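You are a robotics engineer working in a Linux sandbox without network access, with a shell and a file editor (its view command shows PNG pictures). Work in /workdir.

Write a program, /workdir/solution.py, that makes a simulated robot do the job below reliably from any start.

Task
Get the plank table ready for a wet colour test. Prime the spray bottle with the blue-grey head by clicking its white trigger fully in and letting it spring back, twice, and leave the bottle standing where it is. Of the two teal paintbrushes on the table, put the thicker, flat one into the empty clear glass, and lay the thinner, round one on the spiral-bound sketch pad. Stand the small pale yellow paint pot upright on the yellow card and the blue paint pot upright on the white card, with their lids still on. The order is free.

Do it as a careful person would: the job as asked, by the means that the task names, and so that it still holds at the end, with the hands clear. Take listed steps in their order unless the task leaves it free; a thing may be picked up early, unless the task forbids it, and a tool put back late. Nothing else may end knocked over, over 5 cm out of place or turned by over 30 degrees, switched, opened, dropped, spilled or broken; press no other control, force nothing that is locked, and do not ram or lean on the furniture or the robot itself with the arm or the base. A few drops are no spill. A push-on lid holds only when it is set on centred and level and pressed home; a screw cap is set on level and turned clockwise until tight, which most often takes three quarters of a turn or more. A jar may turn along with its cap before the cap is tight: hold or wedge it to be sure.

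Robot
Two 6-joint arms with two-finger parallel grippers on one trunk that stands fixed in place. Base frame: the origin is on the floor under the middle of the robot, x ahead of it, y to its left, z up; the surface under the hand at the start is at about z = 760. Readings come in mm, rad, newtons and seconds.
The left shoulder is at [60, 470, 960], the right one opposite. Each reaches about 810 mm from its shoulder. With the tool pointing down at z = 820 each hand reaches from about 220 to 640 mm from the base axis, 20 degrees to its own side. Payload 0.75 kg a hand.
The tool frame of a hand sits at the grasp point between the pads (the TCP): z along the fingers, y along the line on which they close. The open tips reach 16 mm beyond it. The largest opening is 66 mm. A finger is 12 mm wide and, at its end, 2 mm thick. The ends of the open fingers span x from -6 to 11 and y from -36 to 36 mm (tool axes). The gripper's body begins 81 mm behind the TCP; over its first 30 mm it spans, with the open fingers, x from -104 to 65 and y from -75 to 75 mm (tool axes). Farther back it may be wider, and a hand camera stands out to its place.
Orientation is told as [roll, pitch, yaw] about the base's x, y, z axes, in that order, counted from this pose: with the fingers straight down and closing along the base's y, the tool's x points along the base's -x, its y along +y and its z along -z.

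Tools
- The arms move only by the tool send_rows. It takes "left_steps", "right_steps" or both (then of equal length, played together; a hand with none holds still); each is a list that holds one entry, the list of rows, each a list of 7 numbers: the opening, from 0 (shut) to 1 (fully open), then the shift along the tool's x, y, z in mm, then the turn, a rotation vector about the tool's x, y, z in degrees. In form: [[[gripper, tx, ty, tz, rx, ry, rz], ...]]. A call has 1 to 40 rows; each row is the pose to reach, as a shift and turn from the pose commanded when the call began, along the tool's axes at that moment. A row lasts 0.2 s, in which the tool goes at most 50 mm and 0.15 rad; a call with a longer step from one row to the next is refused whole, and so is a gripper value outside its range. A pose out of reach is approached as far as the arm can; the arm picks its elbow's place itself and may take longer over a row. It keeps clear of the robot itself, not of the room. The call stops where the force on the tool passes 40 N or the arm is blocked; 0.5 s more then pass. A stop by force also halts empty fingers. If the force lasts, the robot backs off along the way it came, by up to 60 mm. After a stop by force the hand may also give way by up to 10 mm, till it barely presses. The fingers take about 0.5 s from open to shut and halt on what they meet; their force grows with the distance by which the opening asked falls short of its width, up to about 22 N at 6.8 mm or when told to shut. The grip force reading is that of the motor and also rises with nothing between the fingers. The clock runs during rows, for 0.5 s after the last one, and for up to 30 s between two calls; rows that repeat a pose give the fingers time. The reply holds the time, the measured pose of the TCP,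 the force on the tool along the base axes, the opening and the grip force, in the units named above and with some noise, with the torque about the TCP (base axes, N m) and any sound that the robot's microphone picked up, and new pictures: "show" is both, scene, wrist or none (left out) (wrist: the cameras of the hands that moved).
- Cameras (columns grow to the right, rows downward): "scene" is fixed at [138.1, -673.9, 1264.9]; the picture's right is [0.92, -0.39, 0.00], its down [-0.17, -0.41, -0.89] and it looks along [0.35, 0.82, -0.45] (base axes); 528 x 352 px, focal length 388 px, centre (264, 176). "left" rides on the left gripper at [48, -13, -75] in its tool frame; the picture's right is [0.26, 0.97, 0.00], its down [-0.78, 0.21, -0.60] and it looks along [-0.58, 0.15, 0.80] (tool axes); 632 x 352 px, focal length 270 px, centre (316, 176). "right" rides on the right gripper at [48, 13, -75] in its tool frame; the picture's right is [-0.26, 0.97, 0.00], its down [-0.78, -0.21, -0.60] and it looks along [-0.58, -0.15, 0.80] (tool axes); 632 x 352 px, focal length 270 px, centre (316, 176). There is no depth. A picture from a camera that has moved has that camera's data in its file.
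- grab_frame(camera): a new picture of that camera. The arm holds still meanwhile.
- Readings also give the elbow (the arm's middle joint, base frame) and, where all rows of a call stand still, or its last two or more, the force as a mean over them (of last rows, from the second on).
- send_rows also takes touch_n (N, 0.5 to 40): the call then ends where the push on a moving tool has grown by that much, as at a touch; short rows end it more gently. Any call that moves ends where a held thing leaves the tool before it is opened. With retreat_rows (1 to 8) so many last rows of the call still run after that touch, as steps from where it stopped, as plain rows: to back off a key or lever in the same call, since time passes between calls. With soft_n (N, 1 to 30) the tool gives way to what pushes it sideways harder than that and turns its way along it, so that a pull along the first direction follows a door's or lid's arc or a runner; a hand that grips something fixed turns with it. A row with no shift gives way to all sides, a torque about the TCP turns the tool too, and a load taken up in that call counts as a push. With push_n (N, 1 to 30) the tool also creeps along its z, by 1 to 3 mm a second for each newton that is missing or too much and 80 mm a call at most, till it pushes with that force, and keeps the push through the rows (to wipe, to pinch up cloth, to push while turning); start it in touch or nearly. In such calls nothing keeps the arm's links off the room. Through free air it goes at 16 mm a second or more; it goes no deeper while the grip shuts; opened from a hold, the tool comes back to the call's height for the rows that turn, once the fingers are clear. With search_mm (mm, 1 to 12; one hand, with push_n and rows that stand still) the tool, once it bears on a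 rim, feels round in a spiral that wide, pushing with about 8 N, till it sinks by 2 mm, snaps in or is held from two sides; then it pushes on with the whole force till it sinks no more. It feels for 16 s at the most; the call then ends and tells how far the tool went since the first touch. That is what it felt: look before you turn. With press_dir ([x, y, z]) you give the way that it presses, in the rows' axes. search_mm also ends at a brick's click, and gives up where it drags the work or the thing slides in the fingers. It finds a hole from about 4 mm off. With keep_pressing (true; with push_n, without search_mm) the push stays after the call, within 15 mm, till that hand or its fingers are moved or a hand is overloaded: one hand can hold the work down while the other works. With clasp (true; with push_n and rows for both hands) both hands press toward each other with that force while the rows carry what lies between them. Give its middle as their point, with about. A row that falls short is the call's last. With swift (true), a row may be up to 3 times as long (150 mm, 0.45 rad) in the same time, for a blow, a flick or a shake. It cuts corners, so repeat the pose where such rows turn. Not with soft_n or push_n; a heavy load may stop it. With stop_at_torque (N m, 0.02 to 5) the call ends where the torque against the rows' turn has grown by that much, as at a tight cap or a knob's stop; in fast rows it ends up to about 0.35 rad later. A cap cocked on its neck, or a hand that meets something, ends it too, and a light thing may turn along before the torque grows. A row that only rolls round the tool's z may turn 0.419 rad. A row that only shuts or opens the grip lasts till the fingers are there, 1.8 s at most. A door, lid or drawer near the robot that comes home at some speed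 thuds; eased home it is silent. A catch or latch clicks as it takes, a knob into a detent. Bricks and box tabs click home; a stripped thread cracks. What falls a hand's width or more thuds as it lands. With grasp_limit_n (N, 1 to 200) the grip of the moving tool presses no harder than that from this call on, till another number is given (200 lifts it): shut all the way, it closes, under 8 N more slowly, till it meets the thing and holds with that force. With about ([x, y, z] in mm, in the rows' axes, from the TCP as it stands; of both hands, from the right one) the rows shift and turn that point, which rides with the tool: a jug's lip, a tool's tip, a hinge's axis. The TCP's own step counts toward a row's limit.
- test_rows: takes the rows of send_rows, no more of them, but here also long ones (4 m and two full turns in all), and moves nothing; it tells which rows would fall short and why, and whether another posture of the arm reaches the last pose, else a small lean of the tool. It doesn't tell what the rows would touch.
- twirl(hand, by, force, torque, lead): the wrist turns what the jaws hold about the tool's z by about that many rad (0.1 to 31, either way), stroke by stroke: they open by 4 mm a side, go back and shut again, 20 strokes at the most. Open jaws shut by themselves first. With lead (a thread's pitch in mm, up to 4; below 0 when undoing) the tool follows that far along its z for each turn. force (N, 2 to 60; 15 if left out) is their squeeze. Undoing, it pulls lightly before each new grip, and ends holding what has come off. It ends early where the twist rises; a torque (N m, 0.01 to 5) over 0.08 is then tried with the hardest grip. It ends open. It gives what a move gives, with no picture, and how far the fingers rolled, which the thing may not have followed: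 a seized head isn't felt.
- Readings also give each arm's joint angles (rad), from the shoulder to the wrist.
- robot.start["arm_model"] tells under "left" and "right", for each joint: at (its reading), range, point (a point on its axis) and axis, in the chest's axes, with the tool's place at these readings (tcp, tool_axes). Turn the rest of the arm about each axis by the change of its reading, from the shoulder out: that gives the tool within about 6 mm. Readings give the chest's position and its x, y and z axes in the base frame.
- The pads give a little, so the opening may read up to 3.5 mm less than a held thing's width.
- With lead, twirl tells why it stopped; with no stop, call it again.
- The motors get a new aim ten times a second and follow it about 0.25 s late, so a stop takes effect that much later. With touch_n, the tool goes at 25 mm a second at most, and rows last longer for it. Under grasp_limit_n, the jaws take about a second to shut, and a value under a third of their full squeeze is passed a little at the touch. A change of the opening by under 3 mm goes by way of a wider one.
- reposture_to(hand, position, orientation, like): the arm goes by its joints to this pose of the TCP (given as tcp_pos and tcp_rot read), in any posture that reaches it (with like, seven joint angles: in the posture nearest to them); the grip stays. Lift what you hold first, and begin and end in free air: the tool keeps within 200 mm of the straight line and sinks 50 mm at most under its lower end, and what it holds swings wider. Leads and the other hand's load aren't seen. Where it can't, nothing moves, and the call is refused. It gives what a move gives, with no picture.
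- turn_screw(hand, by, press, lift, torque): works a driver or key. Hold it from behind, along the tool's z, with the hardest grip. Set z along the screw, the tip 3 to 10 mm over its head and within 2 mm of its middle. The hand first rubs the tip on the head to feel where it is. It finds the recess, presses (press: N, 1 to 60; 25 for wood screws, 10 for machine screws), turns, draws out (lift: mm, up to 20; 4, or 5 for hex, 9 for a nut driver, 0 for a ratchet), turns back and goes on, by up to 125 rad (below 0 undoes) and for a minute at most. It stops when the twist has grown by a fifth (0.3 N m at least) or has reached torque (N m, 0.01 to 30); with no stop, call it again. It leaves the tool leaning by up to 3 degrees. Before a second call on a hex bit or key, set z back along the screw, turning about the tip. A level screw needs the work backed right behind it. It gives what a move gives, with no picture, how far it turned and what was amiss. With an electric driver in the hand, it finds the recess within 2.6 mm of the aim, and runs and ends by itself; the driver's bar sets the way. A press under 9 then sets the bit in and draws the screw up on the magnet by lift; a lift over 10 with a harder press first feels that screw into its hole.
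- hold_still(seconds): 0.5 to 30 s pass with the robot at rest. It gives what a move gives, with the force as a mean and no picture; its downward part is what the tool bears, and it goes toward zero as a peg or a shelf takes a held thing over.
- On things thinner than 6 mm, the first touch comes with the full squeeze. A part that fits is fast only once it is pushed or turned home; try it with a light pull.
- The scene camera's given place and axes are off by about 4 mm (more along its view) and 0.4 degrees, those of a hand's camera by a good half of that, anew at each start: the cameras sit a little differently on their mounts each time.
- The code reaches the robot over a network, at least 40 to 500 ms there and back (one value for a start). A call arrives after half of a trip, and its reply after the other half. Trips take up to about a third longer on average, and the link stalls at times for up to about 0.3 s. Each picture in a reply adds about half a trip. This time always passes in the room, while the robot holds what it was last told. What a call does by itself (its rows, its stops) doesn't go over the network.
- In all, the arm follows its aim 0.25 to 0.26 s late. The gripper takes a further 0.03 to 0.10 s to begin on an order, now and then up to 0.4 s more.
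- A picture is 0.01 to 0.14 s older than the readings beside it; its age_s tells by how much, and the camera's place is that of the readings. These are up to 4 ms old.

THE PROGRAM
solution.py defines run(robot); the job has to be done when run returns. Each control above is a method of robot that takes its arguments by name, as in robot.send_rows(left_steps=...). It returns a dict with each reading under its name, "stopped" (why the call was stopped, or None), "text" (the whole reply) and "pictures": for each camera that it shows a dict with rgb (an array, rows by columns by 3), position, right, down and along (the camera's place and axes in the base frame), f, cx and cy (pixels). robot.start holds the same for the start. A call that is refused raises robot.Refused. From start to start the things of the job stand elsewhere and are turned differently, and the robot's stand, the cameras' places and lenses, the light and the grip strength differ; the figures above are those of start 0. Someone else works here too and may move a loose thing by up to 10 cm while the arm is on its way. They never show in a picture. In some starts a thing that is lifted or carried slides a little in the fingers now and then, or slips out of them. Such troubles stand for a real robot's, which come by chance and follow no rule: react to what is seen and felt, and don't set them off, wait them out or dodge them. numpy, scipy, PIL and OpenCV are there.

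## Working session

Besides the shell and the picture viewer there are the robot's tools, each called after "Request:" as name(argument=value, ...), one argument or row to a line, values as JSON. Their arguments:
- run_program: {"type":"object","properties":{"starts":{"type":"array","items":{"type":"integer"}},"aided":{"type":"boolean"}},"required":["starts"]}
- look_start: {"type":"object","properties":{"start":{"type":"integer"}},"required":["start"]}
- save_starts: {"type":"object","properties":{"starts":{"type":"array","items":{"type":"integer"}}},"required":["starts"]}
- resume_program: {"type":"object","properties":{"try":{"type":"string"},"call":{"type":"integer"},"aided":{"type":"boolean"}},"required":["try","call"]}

Start 0 reads:
time_s: 0.0
left_tcp_pos: [314.9, 731.3, 1069.3]
left_tcp_rot: [-0.026, 0.026, 0.0]
left_force: [-0.3, 0.1, 0.0]
left_wrist_torque: [0.0, -0.02, 0.03]
left_opening: 66.2
left_grasp_force: 0.0
left_joint angles: [-0.798, 0.044, 0.0, 1.487, -0.002, 1.648, -0.798]
left_elbow: [114.1, 523.1, 1256.4]
right_tcp_pos: [329.1, -130.0, 1021.3]
right_tcp_rot: [-0.009, 0.007, 0.002]
right_force: [0.6, 0.1, 1.2]
right_wrist_torque: [-0.03, 0.01, 0.01]
right_opening: 65.9
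right_grasp_force: 0.0
right_joint angles: [0.901, 0.265, 0.0, 1.349, 0.0, 1.539, 0.899]
right_elbow: [142.9, -361.4, 1233.5]
chest position: [0.2, 0.1, 960.1]
chest axes: [[1.0, 0.0, 0.0], [0.0, 1.0, 0.0], [0.0, 0.0, 1.0]]
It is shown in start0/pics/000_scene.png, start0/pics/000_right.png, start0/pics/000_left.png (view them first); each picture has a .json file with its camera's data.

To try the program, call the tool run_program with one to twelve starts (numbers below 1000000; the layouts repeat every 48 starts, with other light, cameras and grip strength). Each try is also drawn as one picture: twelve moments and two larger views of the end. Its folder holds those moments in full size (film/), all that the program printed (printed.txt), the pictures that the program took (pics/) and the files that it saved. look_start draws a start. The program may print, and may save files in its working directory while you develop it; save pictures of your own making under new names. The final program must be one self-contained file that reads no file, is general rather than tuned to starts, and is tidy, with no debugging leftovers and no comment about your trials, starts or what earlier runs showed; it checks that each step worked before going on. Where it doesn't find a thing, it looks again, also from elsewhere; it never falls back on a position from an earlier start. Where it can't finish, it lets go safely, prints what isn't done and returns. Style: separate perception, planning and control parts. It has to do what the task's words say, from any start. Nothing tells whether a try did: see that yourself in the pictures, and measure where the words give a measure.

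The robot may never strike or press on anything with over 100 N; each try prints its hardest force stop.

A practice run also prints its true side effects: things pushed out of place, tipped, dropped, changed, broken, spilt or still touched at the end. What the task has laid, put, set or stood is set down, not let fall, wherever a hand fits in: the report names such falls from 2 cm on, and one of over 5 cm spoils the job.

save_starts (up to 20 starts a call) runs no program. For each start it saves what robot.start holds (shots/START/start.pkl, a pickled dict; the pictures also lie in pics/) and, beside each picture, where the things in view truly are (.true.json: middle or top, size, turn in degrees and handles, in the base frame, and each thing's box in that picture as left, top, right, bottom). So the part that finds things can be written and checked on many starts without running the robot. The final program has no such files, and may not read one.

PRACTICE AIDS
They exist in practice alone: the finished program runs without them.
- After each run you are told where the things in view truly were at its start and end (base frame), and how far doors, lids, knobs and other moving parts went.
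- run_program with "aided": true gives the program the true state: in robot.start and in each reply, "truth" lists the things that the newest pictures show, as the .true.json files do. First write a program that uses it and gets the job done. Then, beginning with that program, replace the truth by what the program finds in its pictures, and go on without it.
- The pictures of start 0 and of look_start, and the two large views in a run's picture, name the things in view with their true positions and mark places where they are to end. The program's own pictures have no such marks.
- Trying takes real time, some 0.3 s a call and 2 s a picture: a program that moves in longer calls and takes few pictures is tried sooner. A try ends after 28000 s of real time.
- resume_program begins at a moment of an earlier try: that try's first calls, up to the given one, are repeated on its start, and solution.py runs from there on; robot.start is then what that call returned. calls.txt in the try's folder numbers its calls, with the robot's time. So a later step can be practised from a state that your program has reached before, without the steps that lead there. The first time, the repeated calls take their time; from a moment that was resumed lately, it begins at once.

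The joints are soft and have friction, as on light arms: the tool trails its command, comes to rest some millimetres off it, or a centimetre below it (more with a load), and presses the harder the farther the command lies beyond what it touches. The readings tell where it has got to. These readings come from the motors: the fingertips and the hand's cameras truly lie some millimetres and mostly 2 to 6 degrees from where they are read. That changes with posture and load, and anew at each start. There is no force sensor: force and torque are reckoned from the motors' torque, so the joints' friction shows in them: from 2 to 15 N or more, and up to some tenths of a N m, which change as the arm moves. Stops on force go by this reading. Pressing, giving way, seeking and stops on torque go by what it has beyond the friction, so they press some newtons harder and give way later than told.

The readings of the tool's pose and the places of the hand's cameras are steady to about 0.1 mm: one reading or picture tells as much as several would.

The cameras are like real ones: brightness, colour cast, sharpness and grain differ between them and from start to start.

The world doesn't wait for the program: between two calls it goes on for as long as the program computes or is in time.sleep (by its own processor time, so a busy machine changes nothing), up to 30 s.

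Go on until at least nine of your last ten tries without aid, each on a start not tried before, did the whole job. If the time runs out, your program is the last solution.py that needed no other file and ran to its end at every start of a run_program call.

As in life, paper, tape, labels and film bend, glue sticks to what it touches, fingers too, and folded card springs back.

```bash
cd /workdir; ls -laR . | head -50; cat start0/pics/*.json; nproc; free -g; python3 -V; pip list 2>/dev/null
```

```text
.:
total 16
drwxr-xr-x  4 agent agent 4096 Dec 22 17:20 .
drwxr-xr-x 22 root  root  4096 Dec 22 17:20 ..
drwxr-xr-x  2 agent agent 4096 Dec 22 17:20 pics
drwxr-xr-x  3 agent agent 4096 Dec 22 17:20 start0

./pics:
total 8
drwxr-xr-x 2 agent agent 4096 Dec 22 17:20 .
drwxr-xr-x 4 agent agent 4096 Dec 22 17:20 ..

./start0:
total 12
drwxr-xr-x 3 agent agent 4096 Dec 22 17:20 .
drwxr-xr-x 4 agent agent 4096 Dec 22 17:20 ..
drwxr-xr-x 2 agent agent 4096 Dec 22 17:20 pics

./start0/pics:
total 920
drwxr-xr-x 2 agent agent   4096 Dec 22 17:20 .
drwxr-xr-x 3 agent agent   4096 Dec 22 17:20 ..
-rw-r--r-- 1 agent agent    196 Jan  1  1970 000_left.json
-rw-r--r-- 1 agent agent 254692 Jan  1  1970 000_left.png
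-rw-r--r-- 1 agent agent    198 Jan  1  1970 000_right.json
-rw-r--r-- 1 agent agent 325016 Jan  1  1970 000_right.png
-rw-r--r-- 1 agent agent    196 Jan  1  1970 000_scene.json
-rw-r--r-- 1 agent agent 333540 Jan  1  1970 000_scene.png
{"position": [270.0, 720.9, 1145.9], "right": [-0.2566, 0.9664, -0.0174], "down": [0.791, 0.2203, 0.5709], "along": [0.5555, 0.1327, -0.8209], "f": 269.5, "cx": 316.0, "cy": 176.0, "age_s": 0.025}{"position": [282.3, -116.8, 1096.7], "right": [0.2555, 0.9668, -0.0088], "down": [0.7798, -0.2006, 0.593], "along": [0.5715, -0.1584, -0.8052], "f": 269.5, "cx": 316.0, "cy": 176.0, "age_s": 0.023}{"position": [138.1, -673.9, 1264.9], "right": [0.9201, -0.3918, 0.0], "down": [-0.175, -0.4111, -0.8946], "along": [0.3505, 0.8231, -0.4468], "f": 388.2, "cx": 264.0, "cy": 176.0, "age_s": 0.058}2
               total        used        free      shared  buff/cache   available
Mem:               3           0           3           0           0           3
Swap:              0           0           0
Python 3.13.15
```

View /workdir/start0/pics/000_scene.png

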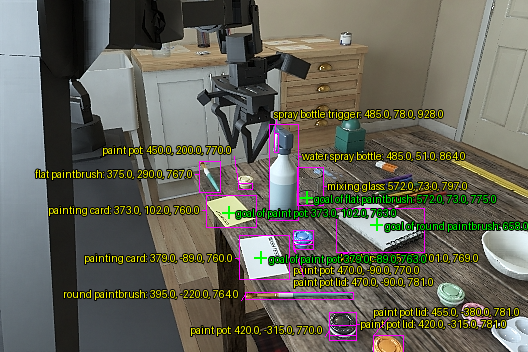

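View /workdir/start0/pics/000_right.png

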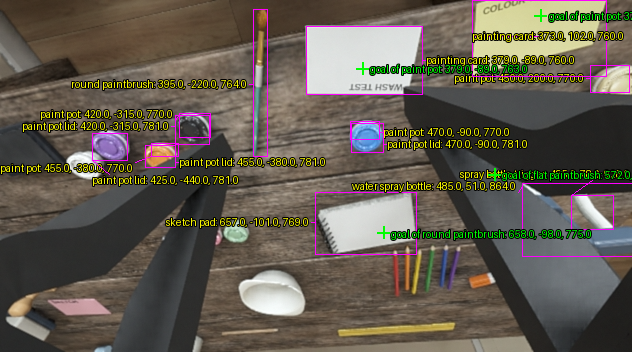

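View /workdir/start0/pics/000_left.png

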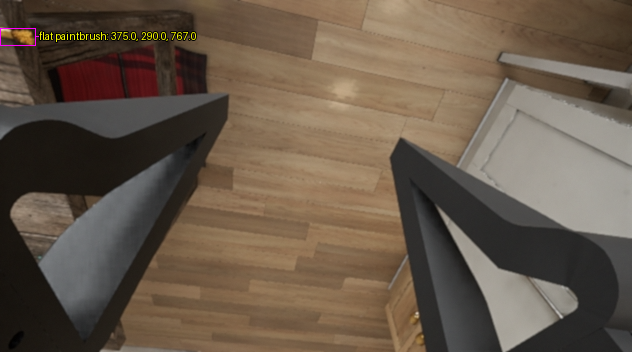

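Request:
save_starts(
  starts=[0,1,2,3,4,5,6,7,8,9,10,11,12,13,14,15,16,17,18,19],
)

```text
shots/0: start.pkl, pics/000_scene.true.json, pics/000_right.true.json, pics/000_left.true.json
shots/1: start.pkl, pics/000_scene.true.json, pics/000_right.true.json, pics/000_left.true.json
shots/2: start.pkl, pics/000_scene.true.json, pics/000_right.true.json, pics/000_left.true.json
shots/3: start.pkl, pics/000_scene.true.json, pics/000_right.true.json, pics/000_left.true.json
shots/4: start.pkl, pics/000_scene.true.json, pics/000_right.true.json, pics/000_left.true.json
shots/5: start.pkl, pics/000_scene.true.json, pics/000_right.true.json, pics/000_left.true.json
shots/6: start.pkl, pics/000_scene.true.json, pics/000_right.true.json, pics/000_left.true.json
shots/7: start.pkl, pics/000_scene.true.json, pics/000_right.true.json, pics/000_left.true.json
shots/8: start.pkl, pics/000_scene.true.json, pics/000_right.true.json, pics/000_left.true.json
shots/9: start.pkl, pics/000_scene.true.json, pics/000_right.true.json, pics/000_left.true.json
shots/10: start.pkl, pics/000_scene.true.json, pics/000_right.true.json, pics/000_left.true.json
shots/11: start.pkl, pics/000_scene.true.json, pics/000_right.true.json, pics/000_left.true.json
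shots/12: start.pkl, pics/000_scene.true.json, pics/000_right.true.json, pics/000_left.true.json
shots/13: start.pkl, pics/000_scene.true.json, pics/000_right.true.json, pics/000_left.true.json
shots/14: start.pkl, pics/000_scene.true.json, pics/000_right.true.json, pics/000_left.true.json
shots/15: start.pkl, pics/000_scene.true.json, pics/000_right.true.json, pics/000_left.true.json
shots/16: start.pkl, pics/000_scene.true.json, pics/000_right.true.json, pics/000_left.true.json
shots/17: start.pkl, pics/000_scene.true.json, pics/000_right.true.json, pics/000_left.true.json
shots/18: start.pkl, pics/000_scene.true.json, pics/000_right.true.json, pics/000_left.true.json
shots/19: start.pkl, pics/000_scene.true.json, pics/000_right.true.json, pics/000_left.true.json
```

```bash
cd /workdir; python3 -c "
import numpy, scipy, PIL, cv2
print(numpy.__version__, scipy.__version__, PIL.__version__, cv2.__version__)
import pkgutil
print([m.name for m in pkgutil.iter_modules() if 'site-packages' in str(m.module_finder)])
"; which gcc g++ cc clang
```

```text
2.3.5 1.16.1 12.3.0 4.12.0
['OpenGL', 'PIL', 'absl', 'etils', 'fsspec', 'glfw', 'importlib_resources', 'mujoco', 'numpy', 'scipy', 'typing_extensions', 'zipp']which: no gcc in (/usr/local/sbin:/usr/local/bin:/usr/sbin:/usr/bin:/sbin:/bin)
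which: no g++ in (/usr/local/sbin:/usr/local/bin:/usr/sbin:/usr/bin:/sbin:/bin)
which: no cc in (/usr/local/sbin:/usr/local/bin:/usr/sbin:/usr/bin:/sbin:/bin)
which: no clang in (/usr/local/sbin:/usr/local/bin:/usr/sbin:/usr/bin:/sbin:/bin)
```

```bash
cd /workdir; ls shots/0 shots/0/pics; python3 -c "
import pickle, json
d=pickle.load(open('shots/0/start.pkl','rb'))
for k,v in d.items():
    if k=='pictures':
        for c,p in v.items(): print(c,{a:(b if a!='rgb' else b.shape) for a,b in p.items()})
    else: print(k, v)
"; cat shots/0/pics/000_scene.true.json
```

```text
shots/0:
pics
start.pkl

shots/0/pics:
000_left.json
000_left.png
000_left.true.json
000_right.json
000_right.png
000_right.true.json
000_scene.json
000_scene.png
000_scene.true.json
stopped None
text time_s: 0.0
left_tcp_pos: [314.9, 731.3, 1069.3]
left_tcp_rot: [-0.026, 0.026, 0.0]
left_force: [-0.3, 0.1, 0.0]
left_wrist_torque: [0.0, -0.02, 0.03]
left_opening: 66.2
left_grasp_force: 0.0
left_joint angles: [-0.798, 0.044, 0.0, 1.487, -0.002, 1.648, -0.798]
left_elbow: [114.1, 523.1, 1256.4]
right_tcp_pos: [329.1, -130.0, 1021.3]
right_tcp_rot: [-0.009, 0.007, 0.002]
right_force: [0.6, 0.1, 1.2]
right_wrist_torque: [-0.03, 0.01, 0.01]
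right_opening: 65.9
right_grasp_force: 0.0
right_joint angles: [0.901, 0.265, 0.0, 1.349, 0.0, 1.539, 0.899]
right_elbow: [142.9, -361.4, 1233.5]
chest position: [0.2, 0.1, 960.1]
chest axes: [[1.0, 0.0, 0.0], [0.0, 1.0, 0.0], [0.0, 0.0, 1.0]]
time_s 0.0
left_tcp_pos [314.9, 731.3, 1069.3]
left_tcp_rot [-0.026, 0.026, 0.0]
left_force [-0.3, 0.1, 0.0]
left_wrist_torque [0.0, -0.02, 0.03]
left_opening 66.2
left_grasp_force 0.0
left_joint angles [-0.798, 0.044, 0.0, 1.487, -0.002, 1.648, -0.798]
left_elbow [114.1, 523.1, 1256.4]
right_tcp_pos [329.1, -130.0, 1021.3]
right_tcp_rot [-0.009, 0.007, 0.002]
right_force [0.6, 0.1, 1.2]
right_wrist_torque [-0.03, 0.01, 0.01]
right_opening 65.9
right_grasp_force 0.0
right_joint angles [0.901, 0.265, 0.0, 1.349, 0.0, 1.539, 0.899]
right_elbow [142.9, -361.4, 1233.5]
chest position [0.2, 0.1, 960.1]
chest axes [[1.0, 0.0, 0.0], [0.0, 1.0, 0.0], [0.0, 0.0, 1.0]]
scene {'position': array([ 138.1, -673.9, 1264.9]), 'right': array([ 0.9201, -0.3918,  0.    ]), 'down': array([-0.175 , -0.4111, -0.8946]), 'along': array([ 0.3505,  0.8231, -0.4468]), 'f': 388.2, 'cx': 264.0, 'cy': 176.0, 'age_s': 0.058, 'rgb': (352, 528, 3)}
right {'position': array([ 282.3, -116.8, 1096.7]), 'right': array([ 0.2555,  0.9668, -0.0088]), 'down': array([ 0.7798, -0.2006,  0.593 ]), 'along': array([ 0.5715, -0.1584, -0.8052]), 'f': 269.5, 'cx': 316.0, 'cy': 176.0, 'age_s': 0.023, 'rgb': (352, 632, 3)}
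left {'position': array([ 270. ,  720.9, 1145.9]), 'right': array([-0.2566,  0.9664, -0.0174]), 'down': array([0.791 , 0.2203, 0.5709]), 'along': array([ 0.5555,  0.1327, -0.8209]), 'f': 269.5, 'cx': 316.0, 'cy': 176.0, 'age_s': 0.025, 'rgb': (352, 632, 3)}
arm_model {'left': {'at': [-0.79744, 0.04381, 0.0, 1.48754, -0.00122, 1.64742, -0.79779], 'range': [[-3.05433, 3.05433], [-1.81514, 1.22173], [0.0, 0.0], [0.03491, 3.10669], [-3.05433, 3.05433], [-1.8326, 2.19911], [-3.05433, 3.05433]], 'point': [[60.0, 470.0, -48.0], [60.0, 470.0, 0.0], [60.0, 470.0, 0.0], [110.7, 522.0, 297.1], [250.3, 665.0, 305.0], [320.1, 736.5, 308.9], [317.3, 733.8, 204.2]], 'axis': [[0.0, 0.0, -1.0], [-0.7156, 0.6985, 0.0], [0.0, 0.0, 0.0], [-0.7156, 0.6985, 0.0], [-0.698, -0.715, -0.0393], [-0.7156, 0.6985, 0.0012], [0.027, 0.0259, 0.9993]], 'slides': [False, False, False, False, False, False, False], 'tcp': [314.8, 731.3, 109.3], 'tool_axes': [[-0.9997, -0.0003, 0.0262], [-0.001, 0.9997, -0.0258], [-0.0262, -0.0259, -0.9993]]}, 'right': {'at': [0.90146, 0.26494, 0.0, 1.34896, 0.00052, 1.53903, 0.89954], 'range': [[-3.05433, 3.05433], [-1.81514, 1.22173], [0.0, 0.0], [0.03491, 3.10669], [-3.05433, 3.05433], [-1.8326, 2.19911], [-3.05433, 3.05433]], 'point': [[60.0, -470.0, -48.1], [60.0, -470.0, 0.0], [60.0, -470.0, 0.0], [144.4, -363.3, 273.9], [268.4, -206.6, 265.3], [330.4, -128.3, 261.0], [329.6, -129.2, 156.3]], 'axis': [[0.0, 0.0, 1.0], [-0.7842, 0.6205, 0.0], [0.0, 0.0, 0.0], [-0.7842, 0.6205, 0.0], [0.6199, 0.7835, -0.0431], [-0.7842, 0.6205, 0.0006], [-0.0075, -0.0085, -0.9999]], 'slides': [False, False, False, False, False, False, False], 'tcp': [329.0, -130.0, 61.3], 'tool_axes': [[-1.0, -0.001, 0.0067], [-0.001, 1.0, -0.0085], [-0.0067, -0.0085, -0.9999]]}}
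{"time_s": 0.0, "things": [{"name": "spray bottle trigger", "centre": [485.0, 78.0, 928.0], "handles": [[485.0, 82.0, 926.0]], "moves": "turns", "axis": [-1.0, 0.0, 0.0], "pivot": [485.0, 75.0, 954.0], "now": -0.0, "shut_open": [0.0, 20.0], "box": [274, 133, 278, 152]}, {"name": "flat paintbrush", "centre": [375.0, 290.0, 767.0], "size": [189.0, 15.0, 14.0], "yaw": -90.0, "tilt": 2, "foot_top_z": [757.0, 777.0], "handles": [[375.0, 307.0, 767.0]], "box": [199, 161, 220, 192]}, {"name": "mixing glass", "centre": [572.0, 73.0, 797.0], "size": [68.0, 66.0, 75.0], "yaw": 6.0, "tilt": 0, "foot_top_z": [760.0, 835.0], "box": [297, 167, 323, 205]}, {"name": "round paintbrush", "centre": [395.0, -220.0, 764.0], "size": [188.0, 10.0, 8.0], "yaw": -21.0, "tilt": 1, "foot_top_z": [758.0, 769.0], "handles": [[372.0, -211.0, 764.0]], "box": [245, 292, 353, 299]}, {"name": "sketch pad", "centre": [657.0, -101.0, 769.0], "size": [109.0, 165.0, 19.0], "yaw": -173.0, "tilt": 0, "foot_top_z": [760.0, 779.0], "box": [336, 208, 424, 252]}, {"name": "paint pot", "centre": [450.0, 200.0, 770.0], "size": [42.0, 40.0, 21.0], "yaw": 90.0, "tilt": 0, "foot_top_z": [760.0, 781.0], "box": [238, 183, 252, 189]}, {"name": "painting card", "centre": [373.0, 102.0, 760.0], "size": [127.0, 76.0, 0.0], "yaw": 96.0, "tilt": 0, "foot_top_z": [760.0, 760.0], "box": [206, 195, 256, 227]}, {"name": "paint pot", "centre": [470.0, -90.0, 770.0], "size": [42.0, 40.0, 21.0], "yaw": 90.0, "tilt": 0, "foot_top_z": [760.0, 781.0], "box": [293, 240, 313, 249]}, {"name": "painting card", "centre": [379.0, -89.0, 760.0], "size": [127.0, 76.0, 0.0], "yaw": -100.0, "tilt": 0, "foot_top_z": [760.0, 760.0], "box": [239, 235, 289, 279]}, {"name": "paint pot lid", "centre": [470.0, -90.0, 781.0], "size": [42.0, 42.0, 5.0], "yaw":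 90.0, "tilt": 0, "foot_top_z": [778.0, 784.0], "box": [293, 230, 313, 244]}, {"name": "water spray bottle", "centre": [485.0, 51.0, 864.0], "size": [91.0, 66.0, 208.0], "yaw": 90.0, "tilt": 0, "foot_top_z": [760.0, 968.0], "box": [269, 124, 298, 220]}, {"name": "paint pot lid", "centre": [420.0, -315.0, 781.0], "size": [42.0, 42.0, 5.0], "yaw": -69.0, "tilt": 0, "foot_top_z": [778.0, 784.0], "box": [329, 312, 356, 335]}, {"name": "paint pot", "centre": [420.0, -315.0, 770.0], "size": [42.0, 40.0, 21.0], "yaw": -69.0, "tilt": 0, "foot_top_z": [760.0, 781.0], "box": [329, 325, 356, 340]}, {"name": "paint pot lid", "centre": [455.0, -380.0, 781.0], "size": [42.0, 42.0, 5.0], "yaw": -136.0, "tilt": 0, "foot_top_z": [778.0, 784.0], "box": [373, 335, 403, 352]}, {"name": "paint pot", "centre": [455.0, -380.0, 770.0], "size": [42.0, 40.0, 21.0], "yaw": -136.0, "tilt": 0, "foot_top_z": [760.0, 781.0]}, {"name": "paint pot lid", "centre": [425.0, -440.0, 781.0], "size": [42.0, 42.0, 5.0], "yaw": 157.0, "tilt": 0, "foot_top_z": [778.0, 784.0]}]}
```

Request:
save_starts(
  starts=[20,21,22,23,24,25,26,27,28,29,30,31,32,33,34,35,36,37,38,39],
)

```text
shots/20: start.pkl, pics/000_scene.true.json, pics/000_right.true.json, pics/000_left.true.json
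shots/21: start.pkl, pics/000_scene.true.json, pics/000_right.true.json, pics/000_left.true.json
shots/22: start.pkl, pics/000_scene.true.json, pics/000_right.true.json, pics/000_left.true.json
shots/23: start.pkl, pics/000_scene.true.json, pics/000_right.true.json, pics/000_left.true.json
shots/24: start.pkl, pics/000_scene.true.json, pics/000_right.true.json, pics/000_left.true.json
shots/25: start.pkl, pics/000_scene.true.json, pics/000_right.true.json, pics/000_left.true.json
shots/26: start.pkl, pics/000_scene.true.json, pics/000_right.true.json, pics/000_left.true.json
shots/27: start.pkl, pics/000_scene.true.json, pics/000_right.true.json, pics/000_left.true.json
shots/28: start.pkl, pics/000_scene.true.json, pics/000_right.true.json, pics/000_left.true.json
shots/29: start.pkl, pics/000_scene.true.json, pics/000_right.true.json, pics/000_left.true.json
shots/30: start.pkl, pics/000_scene.true.json, pics/000_right.true.json, pics/000_left.true.json
shots/31: start.pkl, pics/000_scene.true.json, pics/000_right.true.json, pics/000_left.true.json
shots/32: start.pkl, pics/000_scene.true.json, pics/000_right.true.json, pics/000_left.true.json
shots/33: start.pkl, pics/000_scene.true.json, pics/000_right.true.json, pics/000_left.true.json
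shots/34: start.pkl, pics/000_scene.true.json, pics/000_right.true.json, pics/000_left.true.json
shots/35: start.pkl, pics/000_scene.true.json, pics/000_right.true.json, pics/000_left.true.json
shots/36: start.pkl, pics/000_scene.true.json, pics/000_right.true.json, pics/000_left.true.json
shots/37: start.pkl, pics/000_scene.true.json, pics/000_right.true.json, pics/000_left.true.json
shots/38: start.pkl, pics/000_scene.true.json, pics/000_right.true.json, pics/000_left.true.json
shots/39: start.pkl, pics/000_scene.true.json, pics/000_right.true.json, pics/000_left.true.json
```

```bash
cd /workdir; mkdir -p dev/out; cat > dev/common.py <<'E'
import pickle, json, numpy as np, cv2
def load(s):
    d=pickle.load(open(f'/workdir/shots/{s}/start.pkl','rb'))
    return d
def truth(s):
    out=[];seen=set()
    for c in ('scene','right','left'):
        for t in json.load(open(f'/workdir/shots/{s}/pics/000_{c}.true.json'))['things']:
            k=(t['name'],tuple(t['centre']))
            if k not in seen:
                seen.add(k); out.append(t)
    return out
def save(name,rgb,scale=1):
    if scale!=1: rgb=cv2.resize(rgb,None,fx=scale,fy=scale,interpolation=cv2.INTER_CUBIC)
    cv2.imwrite(f'/workdir/dev/out/{name}.png',np.ascontiguousarray(rgb[...,::-1]) if rgb.ndim==3 else rgb)
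def tile(ims,n):
    h=max(i.shape[0] for i in ims); w=max(i.shape[1] for i in ims)
    ims=[np.pad(i,((0,h-i.shape[0]),(0,w-i.shape[1]),(0,0))) for i in ims]
    while len(ims)%n: ims.append(np.zeros_like(ims[0]))
    return np.vstack([np.hstack(ims[i:i+n]) for i in range(0,len(ims),n)])
E
cd dev; python3 -c "
from common import *
for s in range(40):
    d=load(s); T=truth(s)
    def f(n): return ' '.join('(%d,%d,%d y%d)'%(*t['centre'],t.get('yaw',0)) for t in T if t['name']==n)
    print(s,'bottle',f('water spray bottle'),'glass',f('mixing glass'),'flat',f('flat paintbrush'),'round',f('round paintbrush'),'pad',f('sketch pad'),'card',f('painting card'))
    print('    pots',f('paint pot'), set(t['name'] for t in T)-{'water spray bottle','mixing glass','flat paintbrush','round paintbrush','sketch pad','painting card','paint pot','paint pot lid','spray bottle trigger'})
d=load(0)
save('s0',d['pictures']['scene']['rgb'],3)
save('r0',d['pictures']['right']['rgb'],2.5)
"
```

```text
0 bottle (485,51,864 y90) glass (572,73,797 y6) flat (375,290,767 y-90) round (395,-220,764 y-21) pad (657,-101,769 y-173) card (373,102,760 y96) (379,-89,760 y-100)
    pots (450,200,770 y90) (470,-90,770 y90) (420,-315,770 y-69) (455,-380,770 y-136) set()
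1 bottle (485,-49,864 y90) glass (555,68,797 y144) flat (405,199,767 y-50) round (453,-330,764 y150) pad (661,-306,769 y-3) card (390,80,760 y90) (390,-200,760 y90)
    pots (450,100,770 y90) (470,-190,770 y90) (420,-415,770 y-69) (455,-480,770 y-136) set()
2 bottle (485,51,864 y90) glass (661,174,797 y-171) flat (425,334,767 y-8) round (453,-230,764 y150) pad (618,-86,769 y8) card (390,180,760 y90) (376,11,760 y-97)
    pots (450,200,770 y90) (470,-90,770 y90) (420,-315,770 y-69) {'top page'}
3 bottle (535,51,864 y90) glass (634,226,797 y-118) flat (478,283,767 y-1) round (503,-230,764 y143) pad (609,-182,769 y-180) card (440,180,760 y90) (431,-82,760 y93)
    pots (500,200,770 y90) (520,-90,770 y90) (470,-315,770 y-69) {'top page'}
4 bottle (485,101,864 y90) glass (610,249,797 y-105) flat (417,343,767 y-15) round (453,-180,764 y150) pad (636,-81,769 y-160) card (390,230,760 y90) (381,-46,760 y82)
    pots (450,250,770 y90) (470,-40,770 y90) (420,-265,770 y-69) {'top page'}
5 bottle (485,51,864 y90) glass (596,166,797 y-166) flat (497,287,767 y-90) round (453,-230,764 y150) pad (671,-126,769 y-91) card (390,180,760 y90) (390,-100,760 y90)
    pots (450,200,770 y90) (470,-90,770 y90) (420,-315,770 y-69) (455,-380,770 y-136) set()
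6 bottle (485,101,864 y90) glass (649,213,797 y-142) flat (423,357,767 y38) round (397,-163,764 y27) pad (634,-112,769 y-102) card (390,230,760 y90) (390,46,760 y86)
    pots (450,250,770 y90) (470,-40,770 y90) (420,-265,770 y-69) (455,-330,770 y-136) set()
7 bottle (485,51,864 y90) glass (659,110,797 y110) flat (391,304,767 y33) round (398,-255,764 y-10) pad (634,-155,769 y157) card (390,180,760 y90) (442,-168,760 y5)
    pots (450,200,770 y90) (470,-90,770 y90) (420,-315,770 y-69) {'top page'}
8 bottle (485,101,864 y90) glass (598,217,797 y109) flat (620,328,767 y-32) round (427,-159,764 y-16) pad (645,-109,769 y6) card (420,352,760 y-10) (381,-25,760 y109)
    pots (450,250,770 y90) (470,-40,770 y90) (420,-265,770 y-69) (455,-330,770 y-136) set()
9 bottle (485,51,864 y90) glass (585,281,797 y157) flat (435,284,767 y-20) round (358,-283,764 y82) pad (559,-182,769 y-180) card (390,180,760 y90) (393,-15,760 y-95)
    pots (450,200,770 y90) (470,-90,770 y90) (420,-315,770 y-69) {'top page'}
10 bottle (535,101,864 y90) glass (712,228,797 y-134) flat (502,345,767 y-56) round (503,-180,764 y143) pad (609,-132,769 y-180) card (424,299,760 y85) (428,-32,760 y75)
    pots (500,250,770 y90) (520,-40,770 y90) (470,-265,770 y-69) (505,-330,770 y-136) set()
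11 bottle (535,51,864 y90) glass (692,234,797 y-36) flat (483,279,767 y7) round (503,-230,764 y143) pad (609,-182,769 y-180) card (440,180,760 y90) (440,-100,760 y90)
    pots (500,200,770 y90) (520,-90,770 y90) (470,-315,770 y-69) {'top page'}
12 bottle (485,51,864 y90) glass (583,215,797 y-23) flat (528,317,767 y168) round (354,-279,764 y93) pad (620,-147,769 y179) card (390,180,760 y90) (390,-100,760 y90)
    pots (450,200,770 y90) (470,-90,770 y90) (420,-315,770 y-69) (455,-380,770 y-136) set()
13 bottle (485,101,864 y90) glass (609,332,797 y-119) flat (507,339,767 y-94) round (402,-147,764 y9) pad (591,-119,769 y32) card (390,230,760 y90) (390,-50,760 y90)
    pots (450,250,770 y90) (470,-40,770 y90) (420,-265,770 y-69) {'top page'}
14 bottle (485,-49,864 y90) glass (532,54,797 y91) flat (448,206,767 y-42) round (453,-330,764 y143) pad (559,-282,769 y-180) card (390,80,760 y90) (390,-200,760 y90)
    pots (450,100,770 y90) (470,-190,770 y90) (420,-415,770 y-69) {'top page'}
15 bottle (485,51,864 y90) glass (649,280,797 y-52) flat (580,264,767 y-89) round (506,-225,764 y-68) pad (655,-120,769 y180) card (390,180,760 y90) (390,-100,760 y90)
    pots (450,200,770 y90) (470,-90,770 y90) (420,-315,770 y-69) (455,-380,770 y-136) set()
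16 bottle (485,-49,864 y90) glass (614,28,797 y6) flat (400,212,767 y20) round (510,-330,764 y-103) pad (615,-246,769 y-2) card (390,80,760 y90) (395,-299,760 y-66)
    pots (450,100,770 y90) (470,-190,770 y90) (420,-415,770 y-69) {'top page'}
17 bottle (485,51,864 y90) glass (689,281,797 y-132) flat (517,281,767 y-156) round (553,-288,764 y-77) pad (654,-189,769 y3) card (387,98,760 y94) (390,-100,760 y90)
    pots (450,200,770 y90) (470,-90,770 y90) (420,-315,770 y-69) set()
18 bottle (535,1,864 y90) glass (669,212,797 y-130) flat (544,241,767 y-90) round (450,-277,764 y170) pad (671,-185,769 y-171) card (440,130,760 y90) (440,-150,760 y90)
    pots (500,150,770 y90) (520,-140,770 y90) (470,-365,770 y-69) (505,-430,770 y-136) set()
19 bottle (485,51,864 y90) glass (620,208,797 y110) flat (579,324,767 y-21) round (453,-230,764 y150) pad (618,-90,769 y-77) card (390,180,760 y90) (390,-100,760 y90)
    pots (450,200,770 y90) (470,-90,770 y90) (420,-315,770 y-69) (455,-380,770 y-136) set()
20 bottle (485,51,864 y90) glass (610,99,797 y47) flat (528,301,767 y174) round (550,-333,764 y106) pad (645,-134,769 y6) card (372,234,760 y87) (390,-100,760 y90)
    pots (470,-90,770 y90) (420,-315,770 y-69) (455,-380,770 y-136) {'top page'}
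21 bottle (485,51,864 y90) glass (646,279,797 y25) flat (456,312,767 y-176) round (453,-230,764 y143) pad (559,-182,769 y-180) card (390,180,760 y90) (390,-100,760 y90)
    pots (450,200,770 y90) (470,-90,770 y90) (420,-315,770 y-69) {'top page'}
22 bottle (485,1,864 y90) glass (602,185,797 y-22) flat (442,259,767 y-146) round (477,-275,764 y98) pad (630,-120,769 y-10) card (372,125,760 y-93) (390,-150,760 y90)
    pots (450,150,770 y90) (470,-140,770 y90) (420,-365,770 y-69) set()
23 bottle (485,101,864 y90) glass (608,216,797 y-53) flat (504,363,767 y-8) round (398,-172,764 y28) pad (604,-121,769 y-31) card (390,230,760 y90) (390,-50,760 y90)
    pots (450,250,770 y90) (470,-40,770 y90) (420,-265,770 y-69) {'top page'}
24 bottle (485,-49,864 y90) glass (615,28,797 y111) flat (418,211,767 y-32) round (395,-303,764 y153) pad (642,-248,769 y-83) card (390,80,760 y90) (385,-142,760 y81)
    pots (450,100,770 y90) (470,-190,770 y90) (420,-415,770 y-69) (455,-480,770 y-136) set()
25 bottle (535,1,864 y90) glass (716,165,797 y-167) flat (560,157,767 y-82) round (440,-280,764 y149) pad (666,-281,769 y-90) card (440,130,760 y90) (440,-150,760 y90)
    pots (500,150,770 y90) (520,-140,770 y90) set()
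26 bottle (485,51,864 y90) glass (600,119,797 y65) flat (424,306,767 y-145) round (453,-230,764 y143) pad (559,-182,769 y-180) card (390,180,760 y90) (390,-100,760 y90)
    pots (450,200,770 y90) (470,-90,770 y90) (420,-315,770 y-69) {'top page'}
27 bottle (485,51,864 y90) glass (686,260,797 y-41) flat (442,307,767 y166) round (400,-224,764 y156) pad (559,-182,769 y-180) card (390,180,760 y90) (379,-70,760 y90)
    pots (450,200,770 y90) (470,-90,770 y90) (420,-315,770 y-69) {'top page'}
28 bottle (535,51,864 y90) glass (633,110,797 y125) flat (645,339,767 y5) round (503,-230,764 y143) pad (609,-182,769 y-180) card (440,180,760 y90) (440,-100,760 y90)
    pots (500,200,770 y90) (520,-90,770 y90) (470,-315,770 y-69) {'top page'}
29 bottle (485,51,864 y90) glass (674,157,797 y173) flat (399,291,767 y-10) round (404,-247,764 y165) pad (629,-112,769 y-85) card (390,180,760 y90) (376,-73,760 y79)
    pots (450,200,770 y90) (470,-90,770 y90) (420,-315,770 y-69) {'top page'}
30 bottle (485,51,864 y90) glass (641,113,797 y39) flat (489,280,767 y-168) round (453,-230,764 y150) pad (639,-161,769 y88) card (390,180,760 y90) (390,-100,760 y90)
    pots (450,200,770 y90) (470,-90,770 y90) (420,-315,770 y-69) set()
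31 bottle (485,51,864 y90) glass (640,166,797 y-37) flat (434,266,767 y-9) round (398,-219,764 y166) pad (605,-163,769 y-23) card (390,180,760 y90) (390,-100,760 y90)
    pots (450,200,770 y90) (470,-90,770 y90) (420,-315,770 y-69) set()
32 bottle (535,1,864 y90) glass (623,137,797 y86) flat (514,273,767 y10) round (474,-225,764 y-179) pad (671,-221,769 y-2) card (440,130,760 y90) (440,-150,760 y90)
    pots (500,150,770 y90) (520,-140,770 y90) set()
33 bottle (485,51,864 y90) glass (587,203,797 y-57) flat (571,298,767 y6) round (540,-282,764 y81) pad (589,-71,769 y-96) card (373,210,760 y87) (390,-100,760 y90)
    pots (450,200,770 y90) (470,-90,770 y90) (420,-315,770 y-69) {'top page'}
34 bottle (485,51,864 y90) glass (684,209,797 y-148) flat (519,250,767 y75) round (398,-214,764 y5) pad (650,-126,769 y-1) card (390,180,760 y90) (376,-57,760 y-97)
    pots (450,200,770 y90) (470,-90,770 y90) (420,-315,770 y-69) {'top page'}
35 bottle (485,101,864 y90) glass (679,303,797 y-38) flat (399,326,767 y11) round (390,-154,764 y-149) pad (636,-105,769 y-12) card (372,194,760 y-86) (380,-25,760 y87)
    pots (450,250,770 y90) (470,-40,770 y90) (420,-265,770 y-69) (455,-330,770 y-136) set()
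36 bottle (535,1,864 y90) glass (724,255,797 y-19) flat (570,251,767 y36) round (503,-280,764 y143) pad (609,-232,769 y-180) card (421,95,760 y92) (440,-150,760 y90)
    pots (500,150,770 y90) (520,-140,770 y90) (470,-365,770 y-69) {'top page'}
37 bottle (485,51,864 y90) glass (558,323,797 y-14) flat (394,291,767 y33) round (453,-230,764 y150) pad (622,-184,769 y10) card (389,99,760 y-84) (390,-100,760 y90)
    pots (450,200,770 y90) (470,-90,770 y90) (420,-315,770 y-69) {'top page'}
38 bottle (485,-49,864 y90) glass (562,84,797 y-73) flat (432,192,767 y62) round (399,-349,764 y-7) pad (595,-313,769 y107) card (390,80,760 y90) (390,-200,760 y90)
    pots (450,100,770 y90) (470,-190,770 y90) (420,-415,770 y-69) (455,-480,770 y-136) set()
39 bottle (535,1,864 y90) glass (666,80,797 y-69) flat (602,260,767 y166) round (448,-310,764 y167) pad (695,-202,769 y-90) card (427,39,760 y-89) (444,-127,760 y-94)
    pots (500,150,770 y90) (520,-140,770 y90) (470,-365,770 y-69) set()
```

View /workdir/dev/out/s0.png

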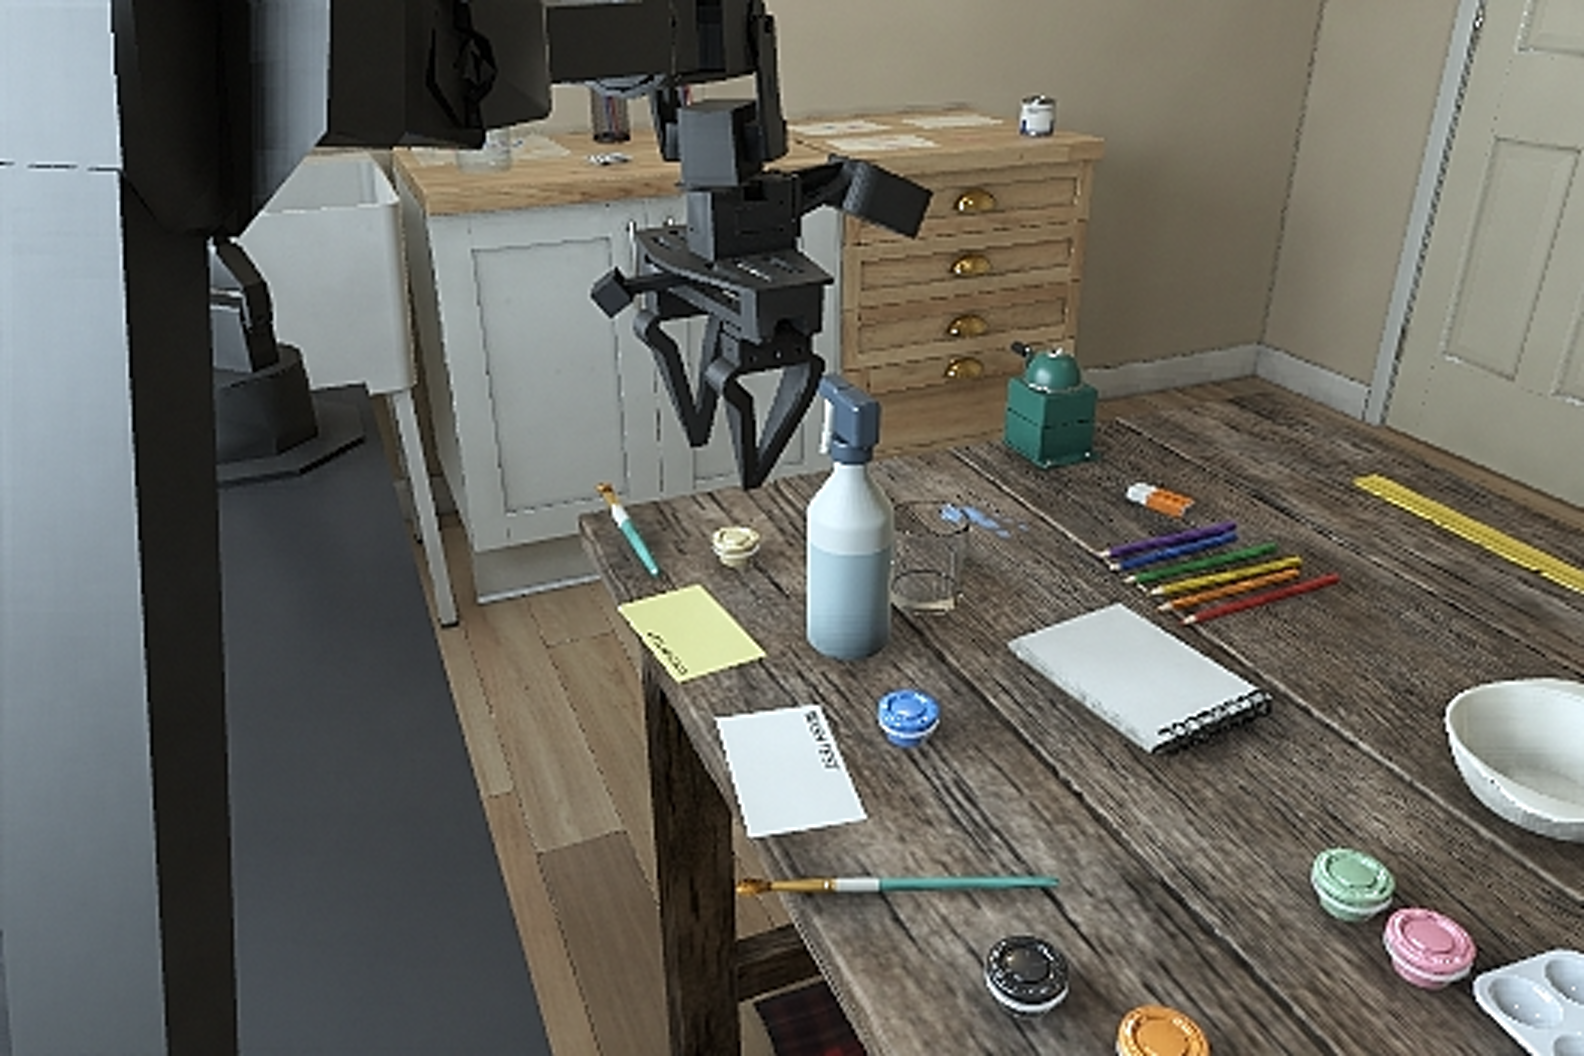

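View /workdir/dev/out/r0.png

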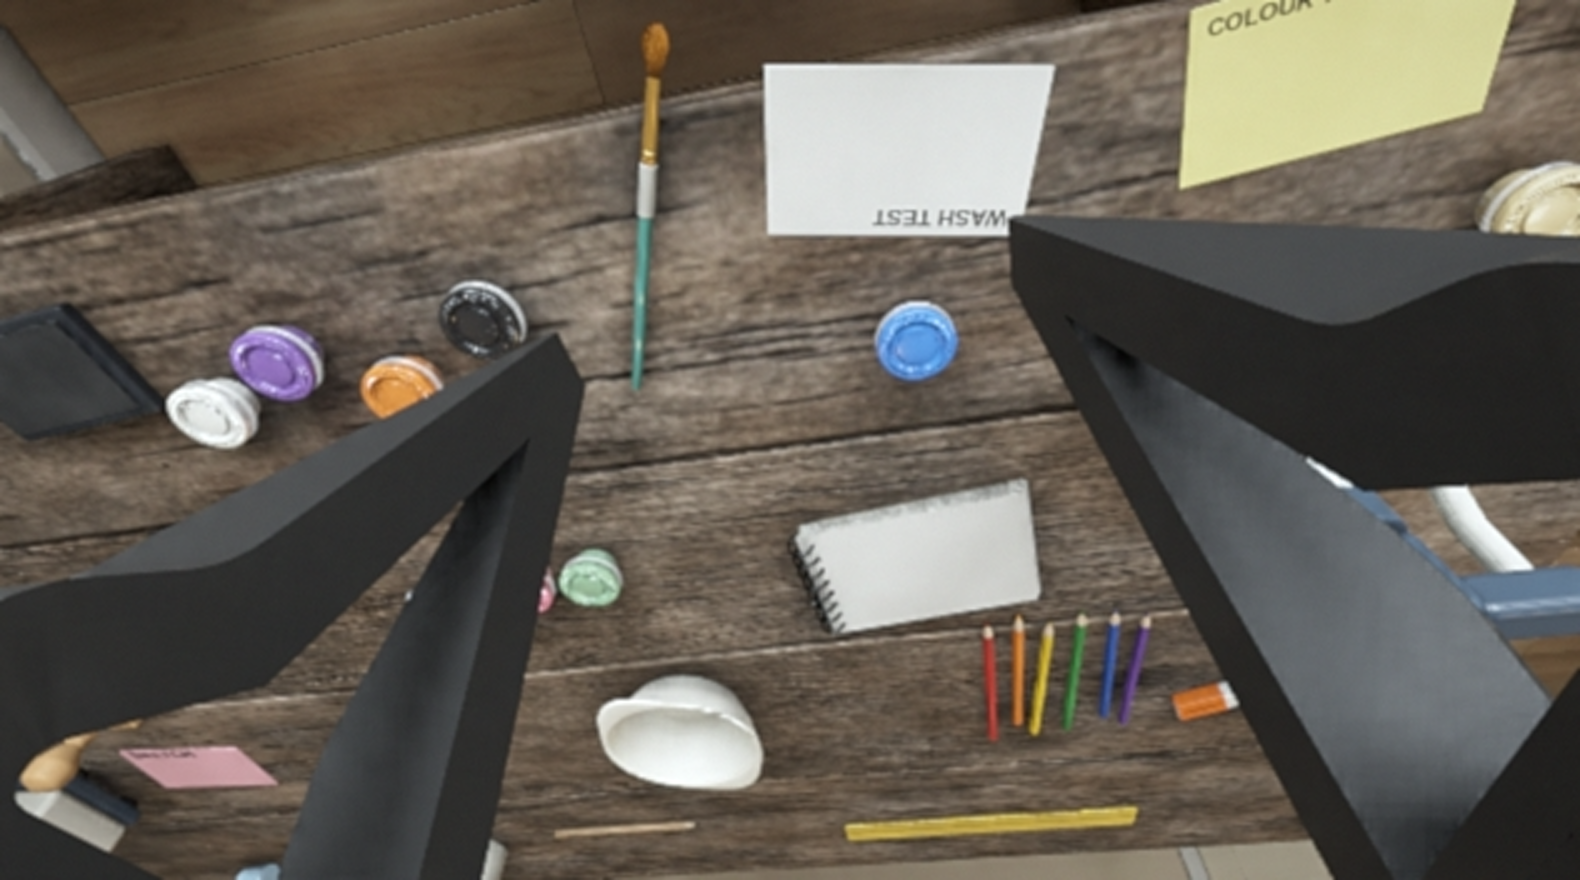

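```bash
cd /workdir/dev; python3 -c "
from common import *
for k in range(3):
    ims=[]
    for s in range(1+12*k,13+12*k):
        im=load(s)['pictures']['scene']['rgb'].copy()
        cv2.putText(im,str(s),(5,25),0,0.8,(255,0,0),2)
        ims.append(im)
    save(f'sc{k}',tile(ims,3))
for s in range(12):
    d=load(s); p=d['pictures']['scene']
    print(s,p['position'],p['along'],p['f'],d['pictures']['left']['f'],d['pictures']['right']['f'],d['left_tcp_pos'],d['right_tcp_pos'],d['chest position'])
"
```

```text
0 [ 138.1 -673.9 1264.9] [ 0.3505  0.8231 -0.4468] 388.2 269.5 269.5 [314.9, 731.3, 1069.3] [329.1, -130.0, 1021.3] [0.2, 0.1, 960.1]
1 [1493.9  520.2 1372.2] [-0.807  -0.481  -0.3425] 483.6 269.5 269.5 [349.8, 55.1, 1019.0] [358.8, -215.1, 1066.0] [-0.0, -0.1, 960.0]
2 [1107.8 -315.1 1282.7] [-0.7599  0.4196 -0.4964] 404.4 269.5 269.5 [261.4, 126.9, 1099.0] [284.1, -59.9, 1065.0] [0.1, -0.0, 960.0]
3 [ 737.8  728.4 1270.9] [-0.3679 -0.7954 -0.4816] 464.0 269.5 269.5 [323.6, 144.1, 1021.0] [333.1, -119.3, 1020.2] [0.1, 0.0, 959.9]
4 [1173.8 -309.  1198.7] [-0.8191  0.4316 -0.3779] 393.1 269.5 269.5 [296.5, 193.8, 1097.9] [351.1, -44.7, 1019.2] [0.0, -0.2, 959.9]
5 [1189.9  441.6 1216.2] [-0.8147 -0.4739 -0.3341] 483.6 269.5 269.5 [312.8, 166.8, 1097.2] [344.4, -81.9, 1020.3] [0.1, -0.2, 959.9]
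6 [1186.3 -365.2 1104.3] [-0.8359  0.4886 -0.2501] 406.0 269.5 269.5 [347.6, 232.2, 1045.1] [340.6, -97.2, 1040.8] [0.0, 0.0, 959.9]
7 [1237.9  292.7 1269. ] [-0.8612 -0.3213 -0.3939] 483.6 269.5 269.5 [324.1, 143.3, 1048.9] [341.2, -95.3, 1020.3] [-0.0, 0.0, 959.9]
8 [1239.3  242.4 1316.1] [-0.8452 -0.2043 -0.4939] 466.8 269.5 269.5 [299.7, 189.3, 1091.2] [340.5, -94.2, 1020.2] [-0.0, 0.1, 960.1]
9 [1376.5 -565.6 1420.4] [-0.7785  0.4547 -0.4325] 483.6 269.5 269.5 [416.0, 253.3, 1021.2] [328.0, -133.4, 1020.2] [0.1, 0.0, 960.0]
10 [1222.8 -287.7 1107.3] [-0.8737  0.428  -0.2312] 427.6 269.5 269.5 [356.9, 218.6, 1046.6] [275.4, -90.3, 1062.7] [0.1, 0.0, 959.9]
11 [1224.7  -54.6 1293. ] [-0.8776  0.1069 -0.4673] 483.6 269.5 269.5 [298.3, 191.5, 1096.9] [326.4, -137.0, 1021.1] [0.0, 0.0, 960.0]
```

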